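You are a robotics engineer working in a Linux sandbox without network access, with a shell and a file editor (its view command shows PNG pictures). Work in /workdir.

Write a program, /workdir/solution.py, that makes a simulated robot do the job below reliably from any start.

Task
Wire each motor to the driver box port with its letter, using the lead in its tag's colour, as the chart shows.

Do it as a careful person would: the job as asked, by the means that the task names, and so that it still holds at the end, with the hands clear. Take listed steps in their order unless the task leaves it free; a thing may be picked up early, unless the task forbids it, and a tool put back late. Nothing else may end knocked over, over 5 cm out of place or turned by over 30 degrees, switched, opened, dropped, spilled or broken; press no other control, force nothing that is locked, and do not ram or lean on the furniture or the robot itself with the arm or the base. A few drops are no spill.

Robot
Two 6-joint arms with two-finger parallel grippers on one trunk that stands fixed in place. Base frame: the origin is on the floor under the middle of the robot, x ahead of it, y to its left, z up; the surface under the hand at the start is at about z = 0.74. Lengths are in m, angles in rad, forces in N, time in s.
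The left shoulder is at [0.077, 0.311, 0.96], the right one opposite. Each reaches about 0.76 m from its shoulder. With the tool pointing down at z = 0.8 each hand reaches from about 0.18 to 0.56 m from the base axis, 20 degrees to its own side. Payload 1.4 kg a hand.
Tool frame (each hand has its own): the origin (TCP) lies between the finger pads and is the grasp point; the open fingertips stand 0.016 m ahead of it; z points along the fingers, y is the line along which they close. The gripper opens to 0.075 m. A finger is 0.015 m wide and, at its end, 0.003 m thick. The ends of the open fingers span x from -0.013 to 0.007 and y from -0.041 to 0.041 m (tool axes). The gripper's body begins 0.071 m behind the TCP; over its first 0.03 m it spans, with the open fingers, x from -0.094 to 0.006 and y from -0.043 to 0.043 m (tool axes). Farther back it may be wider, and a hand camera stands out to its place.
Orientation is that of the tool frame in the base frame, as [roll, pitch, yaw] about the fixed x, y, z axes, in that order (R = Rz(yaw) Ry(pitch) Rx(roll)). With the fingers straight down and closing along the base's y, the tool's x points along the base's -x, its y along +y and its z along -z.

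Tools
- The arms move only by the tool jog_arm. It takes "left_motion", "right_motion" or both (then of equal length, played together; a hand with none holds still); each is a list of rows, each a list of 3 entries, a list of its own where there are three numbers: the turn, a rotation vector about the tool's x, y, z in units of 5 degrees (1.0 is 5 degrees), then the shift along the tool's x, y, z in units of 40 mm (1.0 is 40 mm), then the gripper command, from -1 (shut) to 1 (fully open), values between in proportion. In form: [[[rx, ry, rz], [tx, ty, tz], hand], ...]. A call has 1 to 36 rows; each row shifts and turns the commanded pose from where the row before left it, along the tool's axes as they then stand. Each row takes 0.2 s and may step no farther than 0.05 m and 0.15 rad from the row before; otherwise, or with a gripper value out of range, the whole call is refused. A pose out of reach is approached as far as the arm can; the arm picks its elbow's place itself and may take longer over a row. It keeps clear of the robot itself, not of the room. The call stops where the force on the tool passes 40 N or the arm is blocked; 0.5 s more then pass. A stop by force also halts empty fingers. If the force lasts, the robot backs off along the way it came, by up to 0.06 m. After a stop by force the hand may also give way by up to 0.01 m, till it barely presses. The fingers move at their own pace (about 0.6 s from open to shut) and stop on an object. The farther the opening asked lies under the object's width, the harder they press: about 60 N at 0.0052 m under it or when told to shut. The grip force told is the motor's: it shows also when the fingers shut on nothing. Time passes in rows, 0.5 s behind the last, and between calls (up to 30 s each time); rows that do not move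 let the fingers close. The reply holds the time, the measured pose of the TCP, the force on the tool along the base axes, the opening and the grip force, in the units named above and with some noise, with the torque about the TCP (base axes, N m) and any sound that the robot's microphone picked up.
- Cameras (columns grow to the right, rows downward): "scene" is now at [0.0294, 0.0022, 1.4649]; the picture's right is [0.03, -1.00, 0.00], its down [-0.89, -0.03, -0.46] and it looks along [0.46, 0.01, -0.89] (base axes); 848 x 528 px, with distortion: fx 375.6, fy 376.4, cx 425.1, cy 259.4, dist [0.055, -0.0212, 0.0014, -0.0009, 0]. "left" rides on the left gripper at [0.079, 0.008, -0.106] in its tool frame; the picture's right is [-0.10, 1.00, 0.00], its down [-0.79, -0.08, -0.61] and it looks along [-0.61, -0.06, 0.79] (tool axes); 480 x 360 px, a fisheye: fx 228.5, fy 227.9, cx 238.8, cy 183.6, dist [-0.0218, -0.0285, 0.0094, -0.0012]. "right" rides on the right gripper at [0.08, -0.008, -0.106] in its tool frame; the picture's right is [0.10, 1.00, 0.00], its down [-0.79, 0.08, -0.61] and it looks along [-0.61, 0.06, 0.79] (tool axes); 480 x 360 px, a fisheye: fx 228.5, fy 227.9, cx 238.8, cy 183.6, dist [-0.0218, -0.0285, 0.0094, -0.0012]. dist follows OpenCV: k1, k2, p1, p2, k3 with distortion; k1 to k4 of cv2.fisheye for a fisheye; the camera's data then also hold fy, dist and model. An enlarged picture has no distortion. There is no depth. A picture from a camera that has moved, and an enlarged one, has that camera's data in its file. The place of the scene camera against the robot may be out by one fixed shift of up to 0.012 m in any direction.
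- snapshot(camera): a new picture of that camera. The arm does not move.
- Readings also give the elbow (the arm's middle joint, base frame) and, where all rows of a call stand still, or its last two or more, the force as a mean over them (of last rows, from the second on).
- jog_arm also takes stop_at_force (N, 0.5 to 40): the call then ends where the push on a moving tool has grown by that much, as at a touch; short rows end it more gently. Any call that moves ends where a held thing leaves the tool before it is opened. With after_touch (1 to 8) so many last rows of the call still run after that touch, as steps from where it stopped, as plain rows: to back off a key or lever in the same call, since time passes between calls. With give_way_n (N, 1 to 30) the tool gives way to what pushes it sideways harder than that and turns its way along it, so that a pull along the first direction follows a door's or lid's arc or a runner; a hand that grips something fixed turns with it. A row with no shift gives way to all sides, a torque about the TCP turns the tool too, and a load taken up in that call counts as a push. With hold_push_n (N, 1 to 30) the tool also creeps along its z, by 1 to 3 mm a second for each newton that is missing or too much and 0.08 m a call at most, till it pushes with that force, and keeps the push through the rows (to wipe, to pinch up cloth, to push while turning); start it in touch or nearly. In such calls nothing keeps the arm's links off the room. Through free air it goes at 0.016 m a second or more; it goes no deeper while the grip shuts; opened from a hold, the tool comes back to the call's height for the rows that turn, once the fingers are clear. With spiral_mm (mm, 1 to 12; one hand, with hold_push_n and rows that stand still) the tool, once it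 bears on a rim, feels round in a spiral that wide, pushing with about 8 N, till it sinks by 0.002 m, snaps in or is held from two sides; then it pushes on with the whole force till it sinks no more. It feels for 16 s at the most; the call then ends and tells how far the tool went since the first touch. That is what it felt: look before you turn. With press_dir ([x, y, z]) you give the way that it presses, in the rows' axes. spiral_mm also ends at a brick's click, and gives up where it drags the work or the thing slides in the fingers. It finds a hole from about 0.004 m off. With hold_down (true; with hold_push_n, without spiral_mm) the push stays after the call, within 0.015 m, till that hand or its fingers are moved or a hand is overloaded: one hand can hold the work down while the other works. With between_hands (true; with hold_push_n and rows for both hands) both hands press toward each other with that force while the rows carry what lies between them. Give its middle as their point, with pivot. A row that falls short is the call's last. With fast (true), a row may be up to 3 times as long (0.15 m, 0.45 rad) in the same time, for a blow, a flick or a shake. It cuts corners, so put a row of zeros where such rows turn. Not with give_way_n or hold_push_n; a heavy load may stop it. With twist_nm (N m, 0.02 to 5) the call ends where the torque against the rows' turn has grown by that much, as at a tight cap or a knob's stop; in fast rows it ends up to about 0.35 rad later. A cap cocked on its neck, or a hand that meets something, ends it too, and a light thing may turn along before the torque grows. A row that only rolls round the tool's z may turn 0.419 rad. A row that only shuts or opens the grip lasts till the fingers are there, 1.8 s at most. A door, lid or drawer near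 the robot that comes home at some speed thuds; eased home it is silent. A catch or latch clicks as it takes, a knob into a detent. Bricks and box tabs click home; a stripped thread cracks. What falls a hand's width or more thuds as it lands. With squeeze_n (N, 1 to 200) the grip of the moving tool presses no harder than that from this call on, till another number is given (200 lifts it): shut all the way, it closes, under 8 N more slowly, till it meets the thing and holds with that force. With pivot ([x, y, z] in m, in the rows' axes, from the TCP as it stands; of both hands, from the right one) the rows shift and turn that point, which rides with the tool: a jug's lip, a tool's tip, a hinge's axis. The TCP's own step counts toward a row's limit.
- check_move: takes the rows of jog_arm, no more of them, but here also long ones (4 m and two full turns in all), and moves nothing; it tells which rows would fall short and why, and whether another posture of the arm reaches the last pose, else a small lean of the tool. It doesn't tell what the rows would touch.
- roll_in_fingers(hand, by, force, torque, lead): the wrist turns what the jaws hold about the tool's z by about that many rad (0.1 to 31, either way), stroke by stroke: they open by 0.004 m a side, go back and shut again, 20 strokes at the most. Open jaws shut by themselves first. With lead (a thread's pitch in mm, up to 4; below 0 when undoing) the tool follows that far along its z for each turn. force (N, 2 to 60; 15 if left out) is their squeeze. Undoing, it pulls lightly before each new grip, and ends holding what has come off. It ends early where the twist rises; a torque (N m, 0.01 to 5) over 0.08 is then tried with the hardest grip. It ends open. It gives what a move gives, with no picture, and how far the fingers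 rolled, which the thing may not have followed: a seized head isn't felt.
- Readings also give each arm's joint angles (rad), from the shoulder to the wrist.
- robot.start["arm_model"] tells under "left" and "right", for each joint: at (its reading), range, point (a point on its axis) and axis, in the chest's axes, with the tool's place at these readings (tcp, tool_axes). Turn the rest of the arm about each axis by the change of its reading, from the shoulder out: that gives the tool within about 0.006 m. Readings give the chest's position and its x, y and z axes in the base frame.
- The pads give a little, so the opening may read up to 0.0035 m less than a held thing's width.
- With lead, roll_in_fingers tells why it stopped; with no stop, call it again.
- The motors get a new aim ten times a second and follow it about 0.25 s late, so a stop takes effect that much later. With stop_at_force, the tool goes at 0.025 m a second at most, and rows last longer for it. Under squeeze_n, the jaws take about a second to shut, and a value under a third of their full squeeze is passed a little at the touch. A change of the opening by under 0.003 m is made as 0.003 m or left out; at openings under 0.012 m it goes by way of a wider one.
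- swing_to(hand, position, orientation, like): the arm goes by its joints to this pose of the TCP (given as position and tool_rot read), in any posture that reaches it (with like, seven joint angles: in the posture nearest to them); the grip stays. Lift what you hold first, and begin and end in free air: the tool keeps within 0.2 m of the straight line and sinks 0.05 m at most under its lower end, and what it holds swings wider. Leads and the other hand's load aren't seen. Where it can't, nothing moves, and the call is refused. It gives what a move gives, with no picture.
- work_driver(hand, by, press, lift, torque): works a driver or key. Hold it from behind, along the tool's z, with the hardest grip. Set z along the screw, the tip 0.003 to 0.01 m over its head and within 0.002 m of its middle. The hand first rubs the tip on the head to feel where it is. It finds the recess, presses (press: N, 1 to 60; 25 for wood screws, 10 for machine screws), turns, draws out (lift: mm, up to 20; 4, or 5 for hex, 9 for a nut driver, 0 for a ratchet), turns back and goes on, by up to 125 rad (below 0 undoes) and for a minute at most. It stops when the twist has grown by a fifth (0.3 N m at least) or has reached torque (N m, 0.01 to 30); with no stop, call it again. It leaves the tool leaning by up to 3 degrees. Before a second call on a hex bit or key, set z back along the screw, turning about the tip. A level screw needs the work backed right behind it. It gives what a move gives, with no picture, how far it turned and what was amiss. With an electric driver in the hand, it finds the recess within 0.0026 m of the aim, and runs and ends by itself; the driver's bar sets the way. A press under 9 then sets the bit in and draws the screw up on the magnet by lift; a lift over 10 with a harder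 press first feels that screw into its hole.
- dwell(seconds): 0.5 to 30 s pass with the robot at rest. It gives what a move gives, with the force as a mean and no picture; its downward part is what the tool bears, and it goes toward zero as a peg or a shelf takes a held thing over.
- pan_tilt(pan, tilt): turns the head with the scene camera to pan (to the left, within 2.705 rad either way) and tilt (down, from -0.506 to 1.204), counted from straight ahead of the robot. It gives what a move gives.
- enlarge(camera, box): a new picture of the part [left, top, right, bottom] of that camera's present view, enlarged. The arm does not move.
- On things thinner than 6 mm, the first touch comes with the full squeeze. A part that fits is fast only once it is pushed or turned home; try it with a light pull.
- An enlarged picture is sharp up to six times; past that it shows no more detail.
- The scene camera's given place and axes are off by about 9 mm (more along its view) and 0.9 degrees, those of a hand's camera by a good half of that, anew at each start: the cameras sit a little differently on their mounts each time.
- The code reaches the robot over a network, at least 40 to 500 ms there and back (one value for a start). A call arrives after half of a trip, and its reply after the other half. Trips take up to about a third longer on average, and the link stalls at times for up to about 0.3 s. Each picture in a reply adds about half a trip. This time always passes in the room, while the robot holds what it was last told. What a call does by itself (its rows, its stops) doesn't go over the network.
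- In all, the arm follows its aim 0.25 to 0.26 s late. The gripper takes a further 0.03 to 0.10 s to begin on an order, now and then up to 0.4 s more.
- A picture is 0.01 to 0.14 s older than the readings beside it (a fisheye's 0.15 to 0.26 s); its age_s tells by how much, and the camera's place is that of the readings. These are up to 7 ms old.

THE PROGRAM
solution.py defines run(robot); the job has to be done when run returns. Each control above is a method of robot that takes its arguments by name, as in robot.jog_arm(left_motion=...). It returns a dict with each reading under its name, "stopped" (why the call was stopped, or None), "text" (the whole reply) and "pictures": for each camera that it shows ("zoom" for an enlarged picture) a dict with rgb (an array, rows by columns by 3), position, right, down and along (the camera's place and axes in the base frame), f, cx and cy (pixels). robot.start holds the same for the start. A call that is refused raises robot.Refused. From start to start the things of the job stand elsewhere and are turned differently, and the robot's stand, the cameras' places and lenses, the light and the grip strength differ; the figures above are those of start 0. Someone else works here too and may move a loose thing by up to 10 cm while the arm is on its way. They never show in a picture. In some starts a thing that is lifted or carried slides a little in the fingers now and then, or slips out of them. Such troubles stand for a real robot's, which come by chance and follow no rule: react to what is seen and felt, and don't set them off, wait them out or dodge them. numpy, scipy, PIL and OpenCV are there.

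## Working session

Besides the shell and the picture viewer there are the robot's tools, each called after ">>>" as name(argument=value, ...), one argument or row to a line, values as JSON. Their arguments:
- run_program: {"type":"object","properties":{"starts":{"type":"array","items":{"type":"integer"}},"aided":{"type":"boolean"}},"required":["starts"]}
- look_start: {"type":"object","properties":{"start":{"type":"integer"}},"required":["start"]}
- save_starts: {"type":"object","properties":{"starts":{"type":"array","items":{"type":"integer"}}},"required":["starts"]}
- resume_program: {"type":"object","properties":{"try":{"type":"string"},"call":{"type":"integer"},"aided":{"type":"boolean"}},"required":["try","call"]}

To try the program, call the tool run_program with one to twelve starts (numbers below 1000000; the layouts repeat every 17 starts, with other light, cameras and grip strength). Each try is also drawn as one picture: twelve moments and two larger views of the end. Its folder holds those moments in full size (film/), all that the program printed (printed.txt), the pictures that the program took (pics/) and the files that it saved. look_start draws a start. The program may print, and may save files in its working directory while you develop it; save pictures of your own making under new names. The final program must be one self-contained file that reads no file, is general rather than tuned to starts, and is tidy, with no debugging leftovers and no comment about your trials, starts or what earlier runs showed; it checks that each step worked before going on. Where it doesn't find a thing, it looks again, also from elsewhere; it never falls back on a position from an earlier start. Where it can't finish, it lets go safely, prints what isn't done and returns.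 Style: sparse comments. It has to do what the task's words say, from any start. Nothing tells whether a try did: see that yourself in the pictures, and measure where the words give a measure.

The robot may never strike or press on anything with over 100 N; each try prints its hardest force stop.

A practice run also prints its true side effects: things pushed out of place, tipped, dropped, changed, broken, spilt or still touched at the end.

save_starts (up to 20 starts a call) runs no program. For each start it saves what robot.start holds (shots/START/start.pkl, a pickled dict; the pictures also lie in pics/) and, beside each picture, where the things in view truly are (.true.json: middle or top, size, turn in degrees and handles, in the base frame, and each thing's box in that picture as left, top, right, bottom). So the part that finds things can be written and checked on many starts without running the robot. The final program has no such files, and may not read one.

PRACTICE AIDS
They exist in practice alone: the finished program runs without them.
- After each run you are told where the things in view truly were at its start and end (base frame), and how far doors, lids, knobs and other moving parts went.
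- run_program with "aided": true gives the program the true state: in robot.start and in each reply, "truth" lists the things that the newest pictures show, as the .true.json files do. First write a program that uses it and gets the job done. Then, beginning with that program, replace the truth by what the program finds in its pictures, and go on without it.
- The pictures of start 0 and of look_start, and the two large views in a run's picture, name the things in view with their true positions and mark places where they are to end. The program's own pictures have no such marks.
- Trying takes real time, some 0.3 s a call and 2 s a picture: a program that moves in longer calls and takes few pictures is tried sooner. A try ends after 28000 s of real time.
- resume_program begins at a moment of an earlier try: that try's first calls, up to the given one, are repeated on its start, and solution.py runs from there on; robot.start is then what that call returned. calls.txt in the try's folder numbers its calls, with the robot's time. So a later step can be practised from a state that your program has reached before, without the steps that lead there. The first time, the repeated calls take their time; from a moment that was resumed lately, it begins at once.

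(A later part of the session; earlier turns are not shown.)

View /workdir/tmp/a.png

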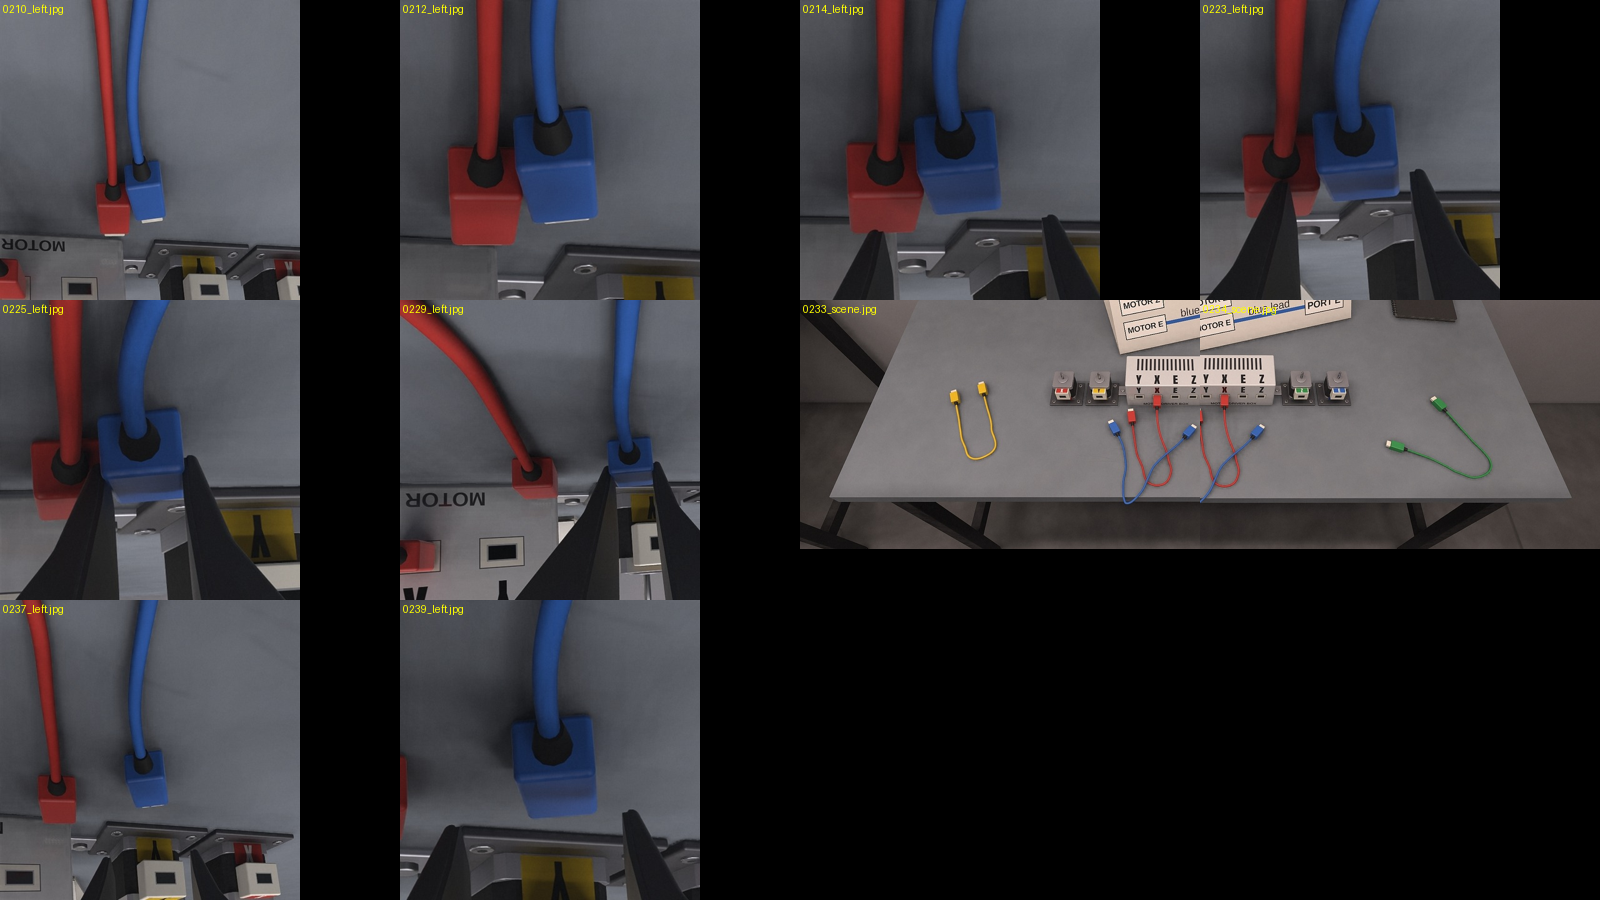

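```bash
cd /workdir && ls && wc -l src/*
```

```text
__pycache__
build.sh
exp
final.sh
geo.py
kin.py
mont.py
pics
runs
shots
solution.py
src
start0
tmp
   12 src/0_head.py
  168 src/a_geom.py
  182 src/b_edges.py
  145 src/c_models.py
  170 src/d_leads.py
   56 src/d_scene.py
  230 src/e_hand.py
  155 src/f_bench.py
  392 src/g_plan.py
  381 src/h_job.py
 1891 total
```

```bash
cd /workdir && cat src/g_plan.py
```

```text
PICK_OPENING = 0.032
RIG_END = MOTOR_Y[0] + MOTOR_PLATE[1, 1]
LANE = -0.08  # plugs travel along the rig this far in front of it
CARRY_Z = 0.055
PLUG_LINE = grid((-0.03, -0.015, 0, 0.02), [0], [0])
FINGER_SPOTS = grid((-0.014, -0.002), (-0.016, 0.016), [0])
TAIL_PINCH = np.array([-28, 0, -4]) * MM, 0.0125  # a spot in the plug's frame and an opening
TOP_PINCH = np.array([-6, 0, 2.5]) * MM, 0.025  # above a cable that lies beside the plug
SPREAD = 0.175  # a lead opens at least this far before its other plug is dragged along
TABLE_ROOM = np.array([(-0.21, -0.58), (0.15, 0.58)])
PLUGGING_LEANS = (40, 45, 35)
CARRYING_LEANS = PLUGGING_LEANS + (25, 10)

Carry = namedtuple("Carry", "lead hand grasp plug way socket")
Tow = namedtuple("Tow", "lead hand grip way move")
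Nudge = namedtuple("Nudge", "lead hand pinch opening plug shift")


def plug_grasp(lean):
    """The tool's pose in the plug's frame. It holds the body's rear; with a lean below 0 it faces the cable."""
    yaw, x = (0, -8.5 * MM) if lean > 0 else (np.pi, 6.5 * MM)
    return pose(leaning(yaw, np.radians(abs(lean))), (x, 0, -5 * MM)) @ pose(at=-APEX)


def cable_grasp(lean):
    return pose(leaning(0, np.radians(lean)), (-2 * MM, 0, -CABLE_RADIUS)) @ pose(at=-APEX)


def hand_points(opening):
    """Points all over the fingers, the gripper's body and the camera, in the tool frame."""
    camera = np.r_[grid((0.079, 0.103), (-0.02, 0.02), (-0.138, -0.114)), [(0.009, 0, -0.075)]]
    pairs = np.array([pair for hull in hand_hulls(opening) + [camera] for pair in itertools.combinations(hull, 2)])
    points = np.concatenate([pairs[:, 0] + share * (pairs[:, 1] - pairs[:, 0]) for share in np.linspace(0, 1, 5)])
    return points[np.unique(np.round(points / (5 * MM)), axis=0, return_index=True)[1]]


OPEN_HAND = hand_points(PICK_OPENING)


def middle_of(plugs):
    nose = np.sum([plug[:3, 0] for plug in plugs], 0)
    return flat(*np.mean([plug[:3, 3] for plug in plugs], 0), np.arctan2(nose[1], nose[0]))


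def trailer(hitch, rear, stops):
    """The moves of a stiff thing that slides on its rear while its hitch is led through the stops."""
    length, first = norm((hitch - rear)[:2]), np.arctan2(*(hitch - rear)[1::-1])
    moves, now = [], hitch
    for stop in stops:
        count = int(np.ceil(norm(stop - now) / 0.03))
        for now in np.linspace(now, stop, count + 1)[1:]:
            rear = now - length * unit((now - rear) * (1, 1, 0))
            moves.append(flat(*now, wrap(np.arctan2(*(now - rear)[1::-1]) - first)) @ pose(at=-hitch))
    return moves


class Planner:
    """Chooses hands, grasps and ways from what the bench last showed."""

    def __init__(self, bench, hands):
        self.bench, self.hands = bench, hands

    def pairs(self, lead, plugs):
        """Each empty socket with its plug: left goes to left, so that the cable neither loops nor twists."""
        across = middle_of(plugs)[:3, 1]
        return dict(zip(lead.empty, sorted(plugs, key=lambda plug: -across @ plug[:3, 3])))

    def passes(self, hand, tools):
        """Whether the hand can go through these poses and keep clear, its far parts by a wider margin."""
        steps = [between(start, end, share) for start, end in zip(tools, tools[1:])
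                 for share in np.linspace(0, 1, 2 + int(gap(start, end)[0] / 0.04))[1:]]
        margins = 2 * MM + 0.07 * norm(OPEN_HAND)
        return (all(np.all(self.bench.clearance(apply(tool, OPEN_HAND)) > margins) for tool in tools[:1] + steps)
                and hand.can_reach(*tools[::-1]))

    @staticmethod
    def allowed(hand, grip, tools):
        nearer = pose(at=(-0.015, 0, 0)) @ tools[-1]
        return hand.could_go(lifted(grip, 0.1), lifted(grip, -0.012), *tools, nearer, lifted(nearer, 0.07))

    def grasps(self, plug, leans, side):
        """The hands and grasps that can see a plug and take it up, the hand on that side first."""
        for hand, lean in itertools.product(sorted(self.hands, key=lambda hand: -hand.sign * side), leans):
            tool = plug @ plug_grasp(lean)
            hidden = self.bench.hides(apply(plug, corners(PLUG_BODY)), (tool @ hand.camera)[:3, 3])
            if not hidden and self.passes(hand, [lifted(tool, 0.05), tool]):
                yield hand, plug_grasp(lean)

    def behind_rig(self, plugs, points):
        local = self.bench.local(np.r_[points, [plug[:3, 3] for plug in plugs]])
        return np.mean((local[:, 0] > 0.02) & (np.abs(local[:, 1]) < RIG_END - 0.01)) > 0.02

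    def to_lane(self, plugs, plug):
        """The way for a plug from beside the rig to the lane in front of it."""
        rig, local = self.bench.rig, self.bench.local(np.array([other[:3, 3] for other in plugs]))
        x, y, _ = self.bench.local(plug[:3, 3])
        rise = CARRY_Z - PLUG_BODY[1, 2]
        way = [lifted(plug, rise)]
        if x > -0.05 and abs(y) > RIG_END - 0.02:
            outward = np.sign(y) * max(0.0, RIG_END + 0.03 - np.abs(local[local[:, 0] > -0.05, 1]).min())
            back = max(min(LANE + 0.02 - x, -0.035 - local[:, 0].max()), -0.1 - x)
            way += [pose(at=rig[:3, :3] @ (share * back, outward, rise)) @ plug for share in (0.3, 1)]
        return way

    def plug_in(self, lead, plugs, plug, y):
        bench, seat = self.bench, self.bench.seat(y)
        way = self.to_lane(plugs, plug)
        away = bench.local(way[-1][:3, 3])[1] - y
        if abs(away) > 0.04:
            way.append(bench.rig @ pose(at=(LANE, y + 0.02 * np.sign(away), CARRY_Z)))
        way.append(seat @ pose(at=(-0.045, 0, 0)))
        for hand, grasp in self.grasps(plug, PLUGGING_LEANS, seat[1, 3] + 0.3 * plug[1, 3]):
            tools = [stop @ grasp for stop in way]
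            if (hand.can_reach(seat @ pose(at=(0.015, 0, 0)) @ grasp) and self.passes(hand, tools[:-1])
                    and self.allowed(hand, plug @ grasp, tools + [seat @ grasp])):
                return Carry(lead, hand, grasp, plug, way, y)
        return None

    def dragging(self, lead, plug, mate, ys):
        """The cost of taking a plug to each of ys, where its mate would be dragged into another lead."""
        ahead, behind = self.bench.local(np.array([plug[:3, 3], mate[:3, 3]]))[:, 1]
        x, y, _ = self.bench.local(self.bench.others(lead)).T
        side = np.sign(ahead - behind)
        free = side * (y[(x > -0.1) & (x < 0) & (np.abs(y) < MOTOR_Y[1])] - behind)
        drag = side * (ys - behind) - max(SPREAD, abs(ahead - behind))
        return 3 * np.clip(drag - max(0.0, free[free > 0].min(initial=1) - 0.028), 0, 0.04)

    def lay_down(self, lead, plugs, plug, wanted, leans):
        """Takes a plug along the lane to a free place as near to wanted as it can, with its nose to the rig."""
        bench = self.bench
        first = self.to_lane(plugs, plug)
        start = bench.local(first[-1][:3, 3])[1]
        side = 1 if wanted > start else -1
        ys = wanted + side * np.r_[np.arange(-0.2, -0.03, 0.02), np.arange(-0.02, 0.061, 0.01)]
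        spots = grid(LANE + np.array([0, 0.015, -0.025, -0.05]), ys, np.radians([45, 25, 0, -25, -45]))
        places = [bench.rig @ flat(x, y, PLUG_BODY[1, 2] + 1.5 * MM, yaw) for x, y, yaw in spots]
        mates = [other for other in plugs if other is not plug]
        taken = np.concatenate([bench.others(lead)] + [apply(mate, PLUG_LINE) for mate in mates])
        room = distances([apply(place, PLUG_LINE) for place in places], taken).min(1)
        swing = sum(np.radians(45) * np.clip((wanted - bench.local(other[:3, 3])[1]) / 0.25, -1, 1) for other in mates)
        costs = (np.abs(spots[:, 1] - wanted) + 0.06 * np.abs(spots[:, 2] - swing) + 0.5 * np.abs(LANE - spots[:, 0])
                 + 5 * np.maximum(0.03 - room, 0) + sum(self.dragging(lead, plug, mate, spots[:, 1]) for mate in mates))
        for other in bench.leads:
            if other is not lead and other.seated and other.in_sight:  # its bend stands off the table, like a snare
                costs += 4 * np.clip(depths(np.array(places)[:, :3, 3], other.points) + 0.005, 0, 0.02)
        ways = []
        for index in np.argsort(costs)[:120]:
            place, (_, y, yaw) = places[index], spots[index]
            via = [bench.rig @ flat(LANE, start + 0.17 * side, CARRY_Z, yaw)] if abs(y - start) > 0.2 else []
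            if np.any(np.greater(gap(place, plug), (0.04, 0.6))):
                ways.append(first + via + [lifted(place, 0.047), lifted(place, 0.015), place])
        return self.first_open(lead, plug, ways, leans)

    def first_open(self, lead, plug, ways, leans):
        """The first of these ways along which a hand can take the plug."""
        grasps = list(self.grasps(plug, leans, self.bench.local(plug[:3, 3])[1]))
        for way, (hand, grasp) in itertools.product(ways, grasps):
            tools = [stop @ grasp for stop in way]
            if hand.can_reach(tools[-1]) and self.passes(hand, tools) and self.allowed(hand, plug @ grasp, tools):
                return Carry(lead, hand, grasp, plug, way, None)
        return None

    def loose_others(self, lead):
        return [other for other in self.bench.leads if other is not lead and not other.seated and other.in_sight]

    def clasps(self, top, below):
        """The ends of top that come out from under the other lead and then lie over it, with where they come out."""
        crossings = underpasses(top.points, below.points), underpasses(below.points, top.points)
        for pivot, over in itertools.product(*crossings):
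            for piece in pieces(np.r_[top.points, [over]]):
                if distances(pivot, piece) < 0.012 and distances(over, piece) < MM and norm(over - pivot) > 0.02:
                    self.bench.find_plugs(top)
                    yield from ((len(piece), top, below, plug, pivot) for plug in top.plugs
                                if distances(apply(plug, (-0.024, 0, 0)), piece) < 6 * MM)

    def lift_over(self, top, below, plug, pivot, into_bend):
        """Swings a plug of top about pivot, over the cable of the lead below, into its bend or out of it."""
        length, (dx, dy, _) = norm(plug[:3, 3] - pivot), plug[:3, 3] - pivot
        mates = [apply(mate, PLUG_LINE) for mate in top.plugs if mate is not plug]
        taken, options = np.concatenate([self.bench.others(top)] + mates), []
        for share, swing in grid(np.linspace(0.55, 1, 10), np.radians(np.arange(-80, 81, 4))):
            place = flat(*pivot[:2], plug[2, 3], np.arctan2(dy, dx) + swing) @ pose(at=(share * length, 0, 1.5 * MM))
            body = apply(place, PLUG_LINE)
            room = min(distances(body, taken).min(), self.bench.distance_to_rig(body).min() - 0.01, 0.025)
            inside = depths(body, below.points)
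            on_table = self.bench.local(body)[:, 0].min() > TABLE_ROOM[0, 0] + 0.02
            if on_table and room > 8 * MM and (inside[:-1].min() > 0 if into_bend else inside.max() < 0):
                worth = room - (0.03 * abs(share - 0.85) if into_bend else 0.3 * gap(place, plug)[0])
                options.append((worth, [lifted(plug, 0.025), lifted(place, 0.025), place]))
        ways = [way for _, way in sorted(options, key=lambda option: -option[0])[:20]]
        return self.first_open(top, plug, ways, CARRYING_LEANS)

    def unclasp(self, lead):
        """Where two loose leads are twisted round each other, lifts the upper plug over, into the other's bend."""
        found = [clasp for other in self.loose_others(lead)
                 for clasp in (*self.clasps(lead, other), *self.clasps(other, lead))]
        return self.lift_over(*min(found, key=lambda clasp: clasp[0])[1:], into_bend=True) if found else None

    def caught(self, lead, other):
        """The plugs of the other lead that lie inside this one's bend."""
        self.bench.find_plugs(other)
        return [plug for plug in other.plugs if depths(plug[None, :3, 3], lead.points)[0] > 0]

    def holds_down(self, lead, other):
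        """Whether a plug of the other lead lies inside this one's bend, with its cable leading out beneath."""
        over = underpasses(lead.points, other.points)
        beneath = [place for place in underpasses(other.points, lead.points) if distances(place, over) > 0.02]
        return bool(beneath and self.caught(lead, other))

    def lift_out(self, lead, other):
        """Lifts a plug of the other lead out of this one's bend, where towing has left it caught."""
        for plug in self.caught(lead, other):
            bend = farthest(other.points, [mate[:3, 3] for mate in other.plugs])
            return self.lift_over(other, lead, plug, bend, into_bend=False)
        return None

    def step_over(self, lead):
        """Walks a lead inward by its two plugs in turn, so that it is lifted off another and does not drag it."""
        plugs, leans = lead.plugs, CARRYING_LEANS
        hooked = any(other.asides and self.holds_down(lead, other) for other in self.loose_others(lead))
        if not hooked or len(plugs) < 2 or self.behind_rig(plugs, lead.points):
            return None
        inward = -np.sign(self.bench.local(middle_of(plugs)[:3, 3])[1])
        outer, inner = sorted(plugs, key=lambda plug: inward * self.bench.local(plug[:3, 3])[1])
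        behind, ahead = (self.bench.local(plug[:3, 3])[1] for plug in (outer, inner))
        if abs(ahead - behind) < 0.11:
            return self.lay_down(lead, plugs, inner, ahead + 0.13 * inward, leans)
        return self.lay_down(lead, plugs, outer, ahead - 0.07 * inward, leans)

    def by_plug(self, lead, plugs, points):
        """The next move with a plug in the hand, or None. The port comes first, once the other plug is past it."""
        if len(plugs) != len(lead.empty) or self.behind_rig(plugs, points):
            return None
        pairs, leans = self.pairs(lead, plugs), CARRYING_LEANS
        y, side = lead.port if lead.port in pairs else lead.motor, np.sign(lead.motor - lead.port)
        if len(pairs) > 1 and (self.bench.local(pairs[lead.motor][:3, 3])[1] - y) * side < 0.02:
            return self.lay_down(lead, plugs, pairs[lead.motor], y + 0.047 * side, leans)
        in_front = self.bench.local(pairs[y][:3, 3])[0] < 0
        return (self.plug_in(lead, plugs, pairs[y], y)
                or self.lay_down(lead, plugs, pairs[y], y, leans + (-10, -25) * bool(in_front)))

    def push_again(self, lead, y):
        """The move for a plug that sits in its socket but is not home."""
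        lead.pushed_again.add(y)
        plug = self.bench.seat(y) @ pose(at=(-4 * MM, 0, 0))
        for hand in sorted(self.hands, key=lambda hand: -hand.sign * plug[1, 3]):
            if hand.can_reach(plug @ plug_grasp(40)):
                return Carry(lead, hand, plug_grasp(40), plug, [], y)
        return None

    def grips(self, lead):
        """Hands and tool poses on the cable, best first: at its bend, or behind its last loose plug."""
        bench, found = self.bench, []
        ends = [plug[:3, 3] for plug in lead.plugs] or lead.points[[np.argmax(bench.local(lead.points)[:, 0])]]
        frames = strands(lead.points)
        spots = np.array([frame[:3, 3] for frame in frames]).reshape(-1, 3)
        spans, room = distances(spots, ends), distances(spots, bench.others(lead))
        plugged = [point for other in bench.leads if other is not lead and other.seated for point in other.points]
        room[distances(spots, plugged) < 0.015] = -1
        wanted = 0.055 if lead.seated else np.max(spans, initial=0, where=spans < 0.2)
        for frame, span, free in zip(frames, spans, room):
            for yaw, lean in itertools.product((0, np.pi), (15, 25, 35)):
                askew = abs(wrap(heading(frame) + yaw - heading(bench.rig)))
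                if span > 0.035 and abs(span - wanted) < 0.08 and askew < 1.8 and free >= 0:
                    cost = abs(span - wanted) + 8 * max(0.0, 0.028 - free) + 0.001 * lean + 0.02 * askew
                    found.append((cost, frame @ flat(0, 0, 0, yaw) @ cable_grasp(lean)))
        for (_, tool), hand in itertools.product(sorted(found, key=lambda item: item[0]), self.hands):
            hidden = bench.hides(apply(tool, [APEX]), (lifted(tool, 0.035) @ hand.camera)[:3, 3])
            if hand.sign * tool[1, 3] > -0.15 and not hidden and self.passes(hand, [lifted(tool, 0.06), tool]):
                yield hand, tool

    def tracks(self, lead, hitch, rear, keep_off):
        """Ways to tow the lead to open ground and out of the outline keep_off, as (cost, moves), best first."""
        bench, found = self.bench, []
        rot, others = bench.rig[:3, :3], cKDTree(bench.others(lead)[:, :2])
        ends = np.array([plug[:3, 3] for plug in lead.plugs] or [rear])
        loose = np.r_[ends, lead.points[distances(lead.points, ends) < norm(hitch - rear) + 0.03][::25]]
        outward = rot[:, 1] * np.sign(bench.local(hitch)[1])
        angles = np.radians(np.arange(0, 360, 20))
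        for out, length, angle in grid((0, 0.06, 0.12), (0.05, 0.09, 0.13, 0.17, 0.21, 0.26), angles):
            direction = rot @ (np.cos(angle), np.sin(angle), 0)
            stops = [hitch + out * outward, hitch + out * outward + length * direction]
            goal = bench.local(stops[-1])[:2]
            tethered = any(norm(goal - (-0.04, y)) > 0.24 for y in lead.seated)
            off_table = np.any((goal < TABLE_ROOM[0]) | (goal > TABLE_ROOM[1]))
            if tethered or off_table or norm(stops[-1] - hitch) < 0.045 or direction @ unit(hitch - rear) < -0.3:
                continue
            moves = trailer(hitch, rear, stops)
            trail, after = np.concatenate([apply(move, ends) for move in moves[1:]]), apply(moves[-1], loose)
            ahead = bench.local(trail[-len(ends):])[:, 0]
            cost = out + length + 8 * max(0.0, 0.02 - bench.distance_to_rig(trail).min())
            cost += 4 * max(0.0, 0.045 - bench.distance_to_rig(trail[-len(ends):]).min())
            cost += 4 * max(0.0, -0.15 - ahead.min()) + 3 * max(0.0, ahead.max() - 0.02)
            cost += 5 * max(0.0, 0.025 - others.query(after[:, :2])[0].min(initial=1))
            if keep_off is None:
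                cost += 5 * max(0.0, 0.018 - others.query(trail[:, :2])[0].min(initial=1))
            else:
                cost += 8 * max(0.0, 0.03 + depths(after, keep_off).max())
                cost += 4 * max(0.0, RIG_END + 0.05 - (bench.local(after)[:, 1] * np.sign(lead.motor)).min())
            found.append((cost, moves))
        return sorted(found, key=lambda item: item[0])[:25]

    def tows(self, lead, keep_off=None):
        """Tows that can be made, best first."""
        tried, found = [], []
        for hand, grip in self.grips(lead) if lead.in_sight else ():
            if any(np.all(np.less(gap(grip, other), (0.02, 0.3))) for other in tried):
                continue
            hitch = apply(grip, APEX)
            rear = middle_of(lead.plugs)[:3, 3] if lead.plugs else farthest(lead.points, [hitch])
            raised = lifted(turned_about(rear, 0.25 * np.cross(unit(hitch - rear), UP)) @ grip, 0.005)
            handicap = 0.02 * len(tried) + 15 * max(0.0, 0.016 - distances(hitch, self.bench.others(lead)))
            for cost, moves in self.tracks(lead, hitch, rear, keep_off):
                way = [move @ raised for move in moves] + [lifted(moves[-1] @ grip, 0.003)]
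                found.append((cost + handicap, Tow(lead, hand, grip, way, moves[-1])))
            tried.append(grip)
            if len(tried) > 8:
                break
        for _, tow in sorted(found, key=lambda item: item[0]):
            if self.passes(tow.hand, [tow.grip] + tow.way[::2] + tow.way[-1:]):
                yield tow

    def by_cable(self, lead, keep_off=None):
        """A tow that leaves the plugs where they can be taken up, if there is one among the best."""
        others = []
        for tow in itertools.islice(self.tows(lead, keep_off), 30):
            plugs, points = [tow.move @ plug for plug in lead.plugs], apply(tow.move, lead.points)
            if keep_off is None and len(plugs) == len(lead.empty) and not self.by_plug(lead, plugs, points):
                others.append(tow)
            elif self.allowed(tow.hand, tow.grip, tow.way):
                return tow
        return next((tow for tow in others if self.allowed(tow.hand, tow.grip, tow.way)), None)

    def nudge(self, lead, hand, grasp, plug):
        """A short move that parts a plug from another lead, where that lies alongside and a finger would catch it."""
        bench, others = self.bench, self.bench.others(lead)
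        x, y, _ = apply(inverse(plug), others).T
        beside = (np.abs(x + 0.007) < 0.013) & (np.abs(y) < 0.022)
        if lead.nudges >= 4 or all(len(set(x[beside & (side * y > 0)] // (2 * MM))) < 8 for side in (1, -1)):
            return None

        def room(shift):
            body = np.concatenate([apply(plug, PLUG_LINE) + share * shift for share in (0.5, 1)])
            free = np.r_[distances(body, others), distances(apply(plug, FINGER_SPOTS) + shift, others)]
            return np.log(np.clip(free, MM, 0.025)).sum() + 500 * min(0.0, bench.distance_to_rig(body).min() - 0.015)

        tail_is_free = not np.any((np.abs(x + 0.027) < 0.011) & (np.abs(y) < 0.0105))
        spot, opening = TAIL_PINCH if tail_is_free and not lead.misses % 2 else TOP_PINCH
        pinch = pose(at=spot - apply(grasp, APEX)) @ grasp
        shifts = [0.026 * turn([0, 0, angle]) @ plug[:3, 0] for angle in np.radians(np.arange(0, 360, 30))]
        for shift in sorted(shifts, key=room, reverse=True)[:3]:
            if room(shift) > room(0 * shift) + 1 and self.passes(hand, [plug @ pinch, pose(at=shift) @ plug @ pinch]):
                lead.nudges += 1
                return Nudge(lead, hand, pinch, opening, plug, shift)
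        return None

    def make_room(self, move):
        """A move that takes aside a loose lead which this move would drag along, or None."""
        bench, lead = self.bench, move.lead
        y = np.median(bench.local(lead.points)[:, 1]) if len(lead.points) else 0.0
        if lead.seated or abs(y) < RIG_END - 0.05:
            return None
        before = np.r_[lead.points, apply(bench.rig, [(-0.1, np.sign(y) * 0.2, 0)])]
        if isinstance(move, Tow):
            sure = swept = np.r_[before, apply(move.move, lead.points)]
        else:
            back = self.to_lane(lead.plugs, move.plug)[-1][:3, 3] - move.plug[:3, 3]
            sure, swept = (np.r_[before, lead.points + share * back] for share in (0.45, 0.8))
        for other in self.loose_others(lead):
            in_the_way = np.sum(depths(other.points, sure) > 8 * MM) > 25
            if in_the_way and other.asides < (1 if self.holds_down(lead, other) else 4):
                other.asides += 1
                bench.find_plugs(other)
                return (other.asides > 1 and self.lift_out(lead, other)) or self.by_cable(other, swept)
        return None

    def next_move(self, lead):
        if lead.stuck:
            return self.push_again(lead, lead.stuck[0])
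        self.bench.find_plugs(lead)
        if not lead.seated and lead.untangles < 6 and lead.in_sight:
            move = self.unclasp(lead) or self.step_over(lead)
            if move:
                lead.untangles += 1
                return move
        ways = [lambda: self.by_plug(lead, lead.plugs, lead.points), lambda: self.by_cable(lead)]
        if lead.misses % 3 == 2:
            ways.reverse()
        move = ways[0]() or ways[1]()
        if move is None:
            return None
        return self.make_room(move) or (isinstance(move, Carry) and self.nudge(*move[:4])) or move
```

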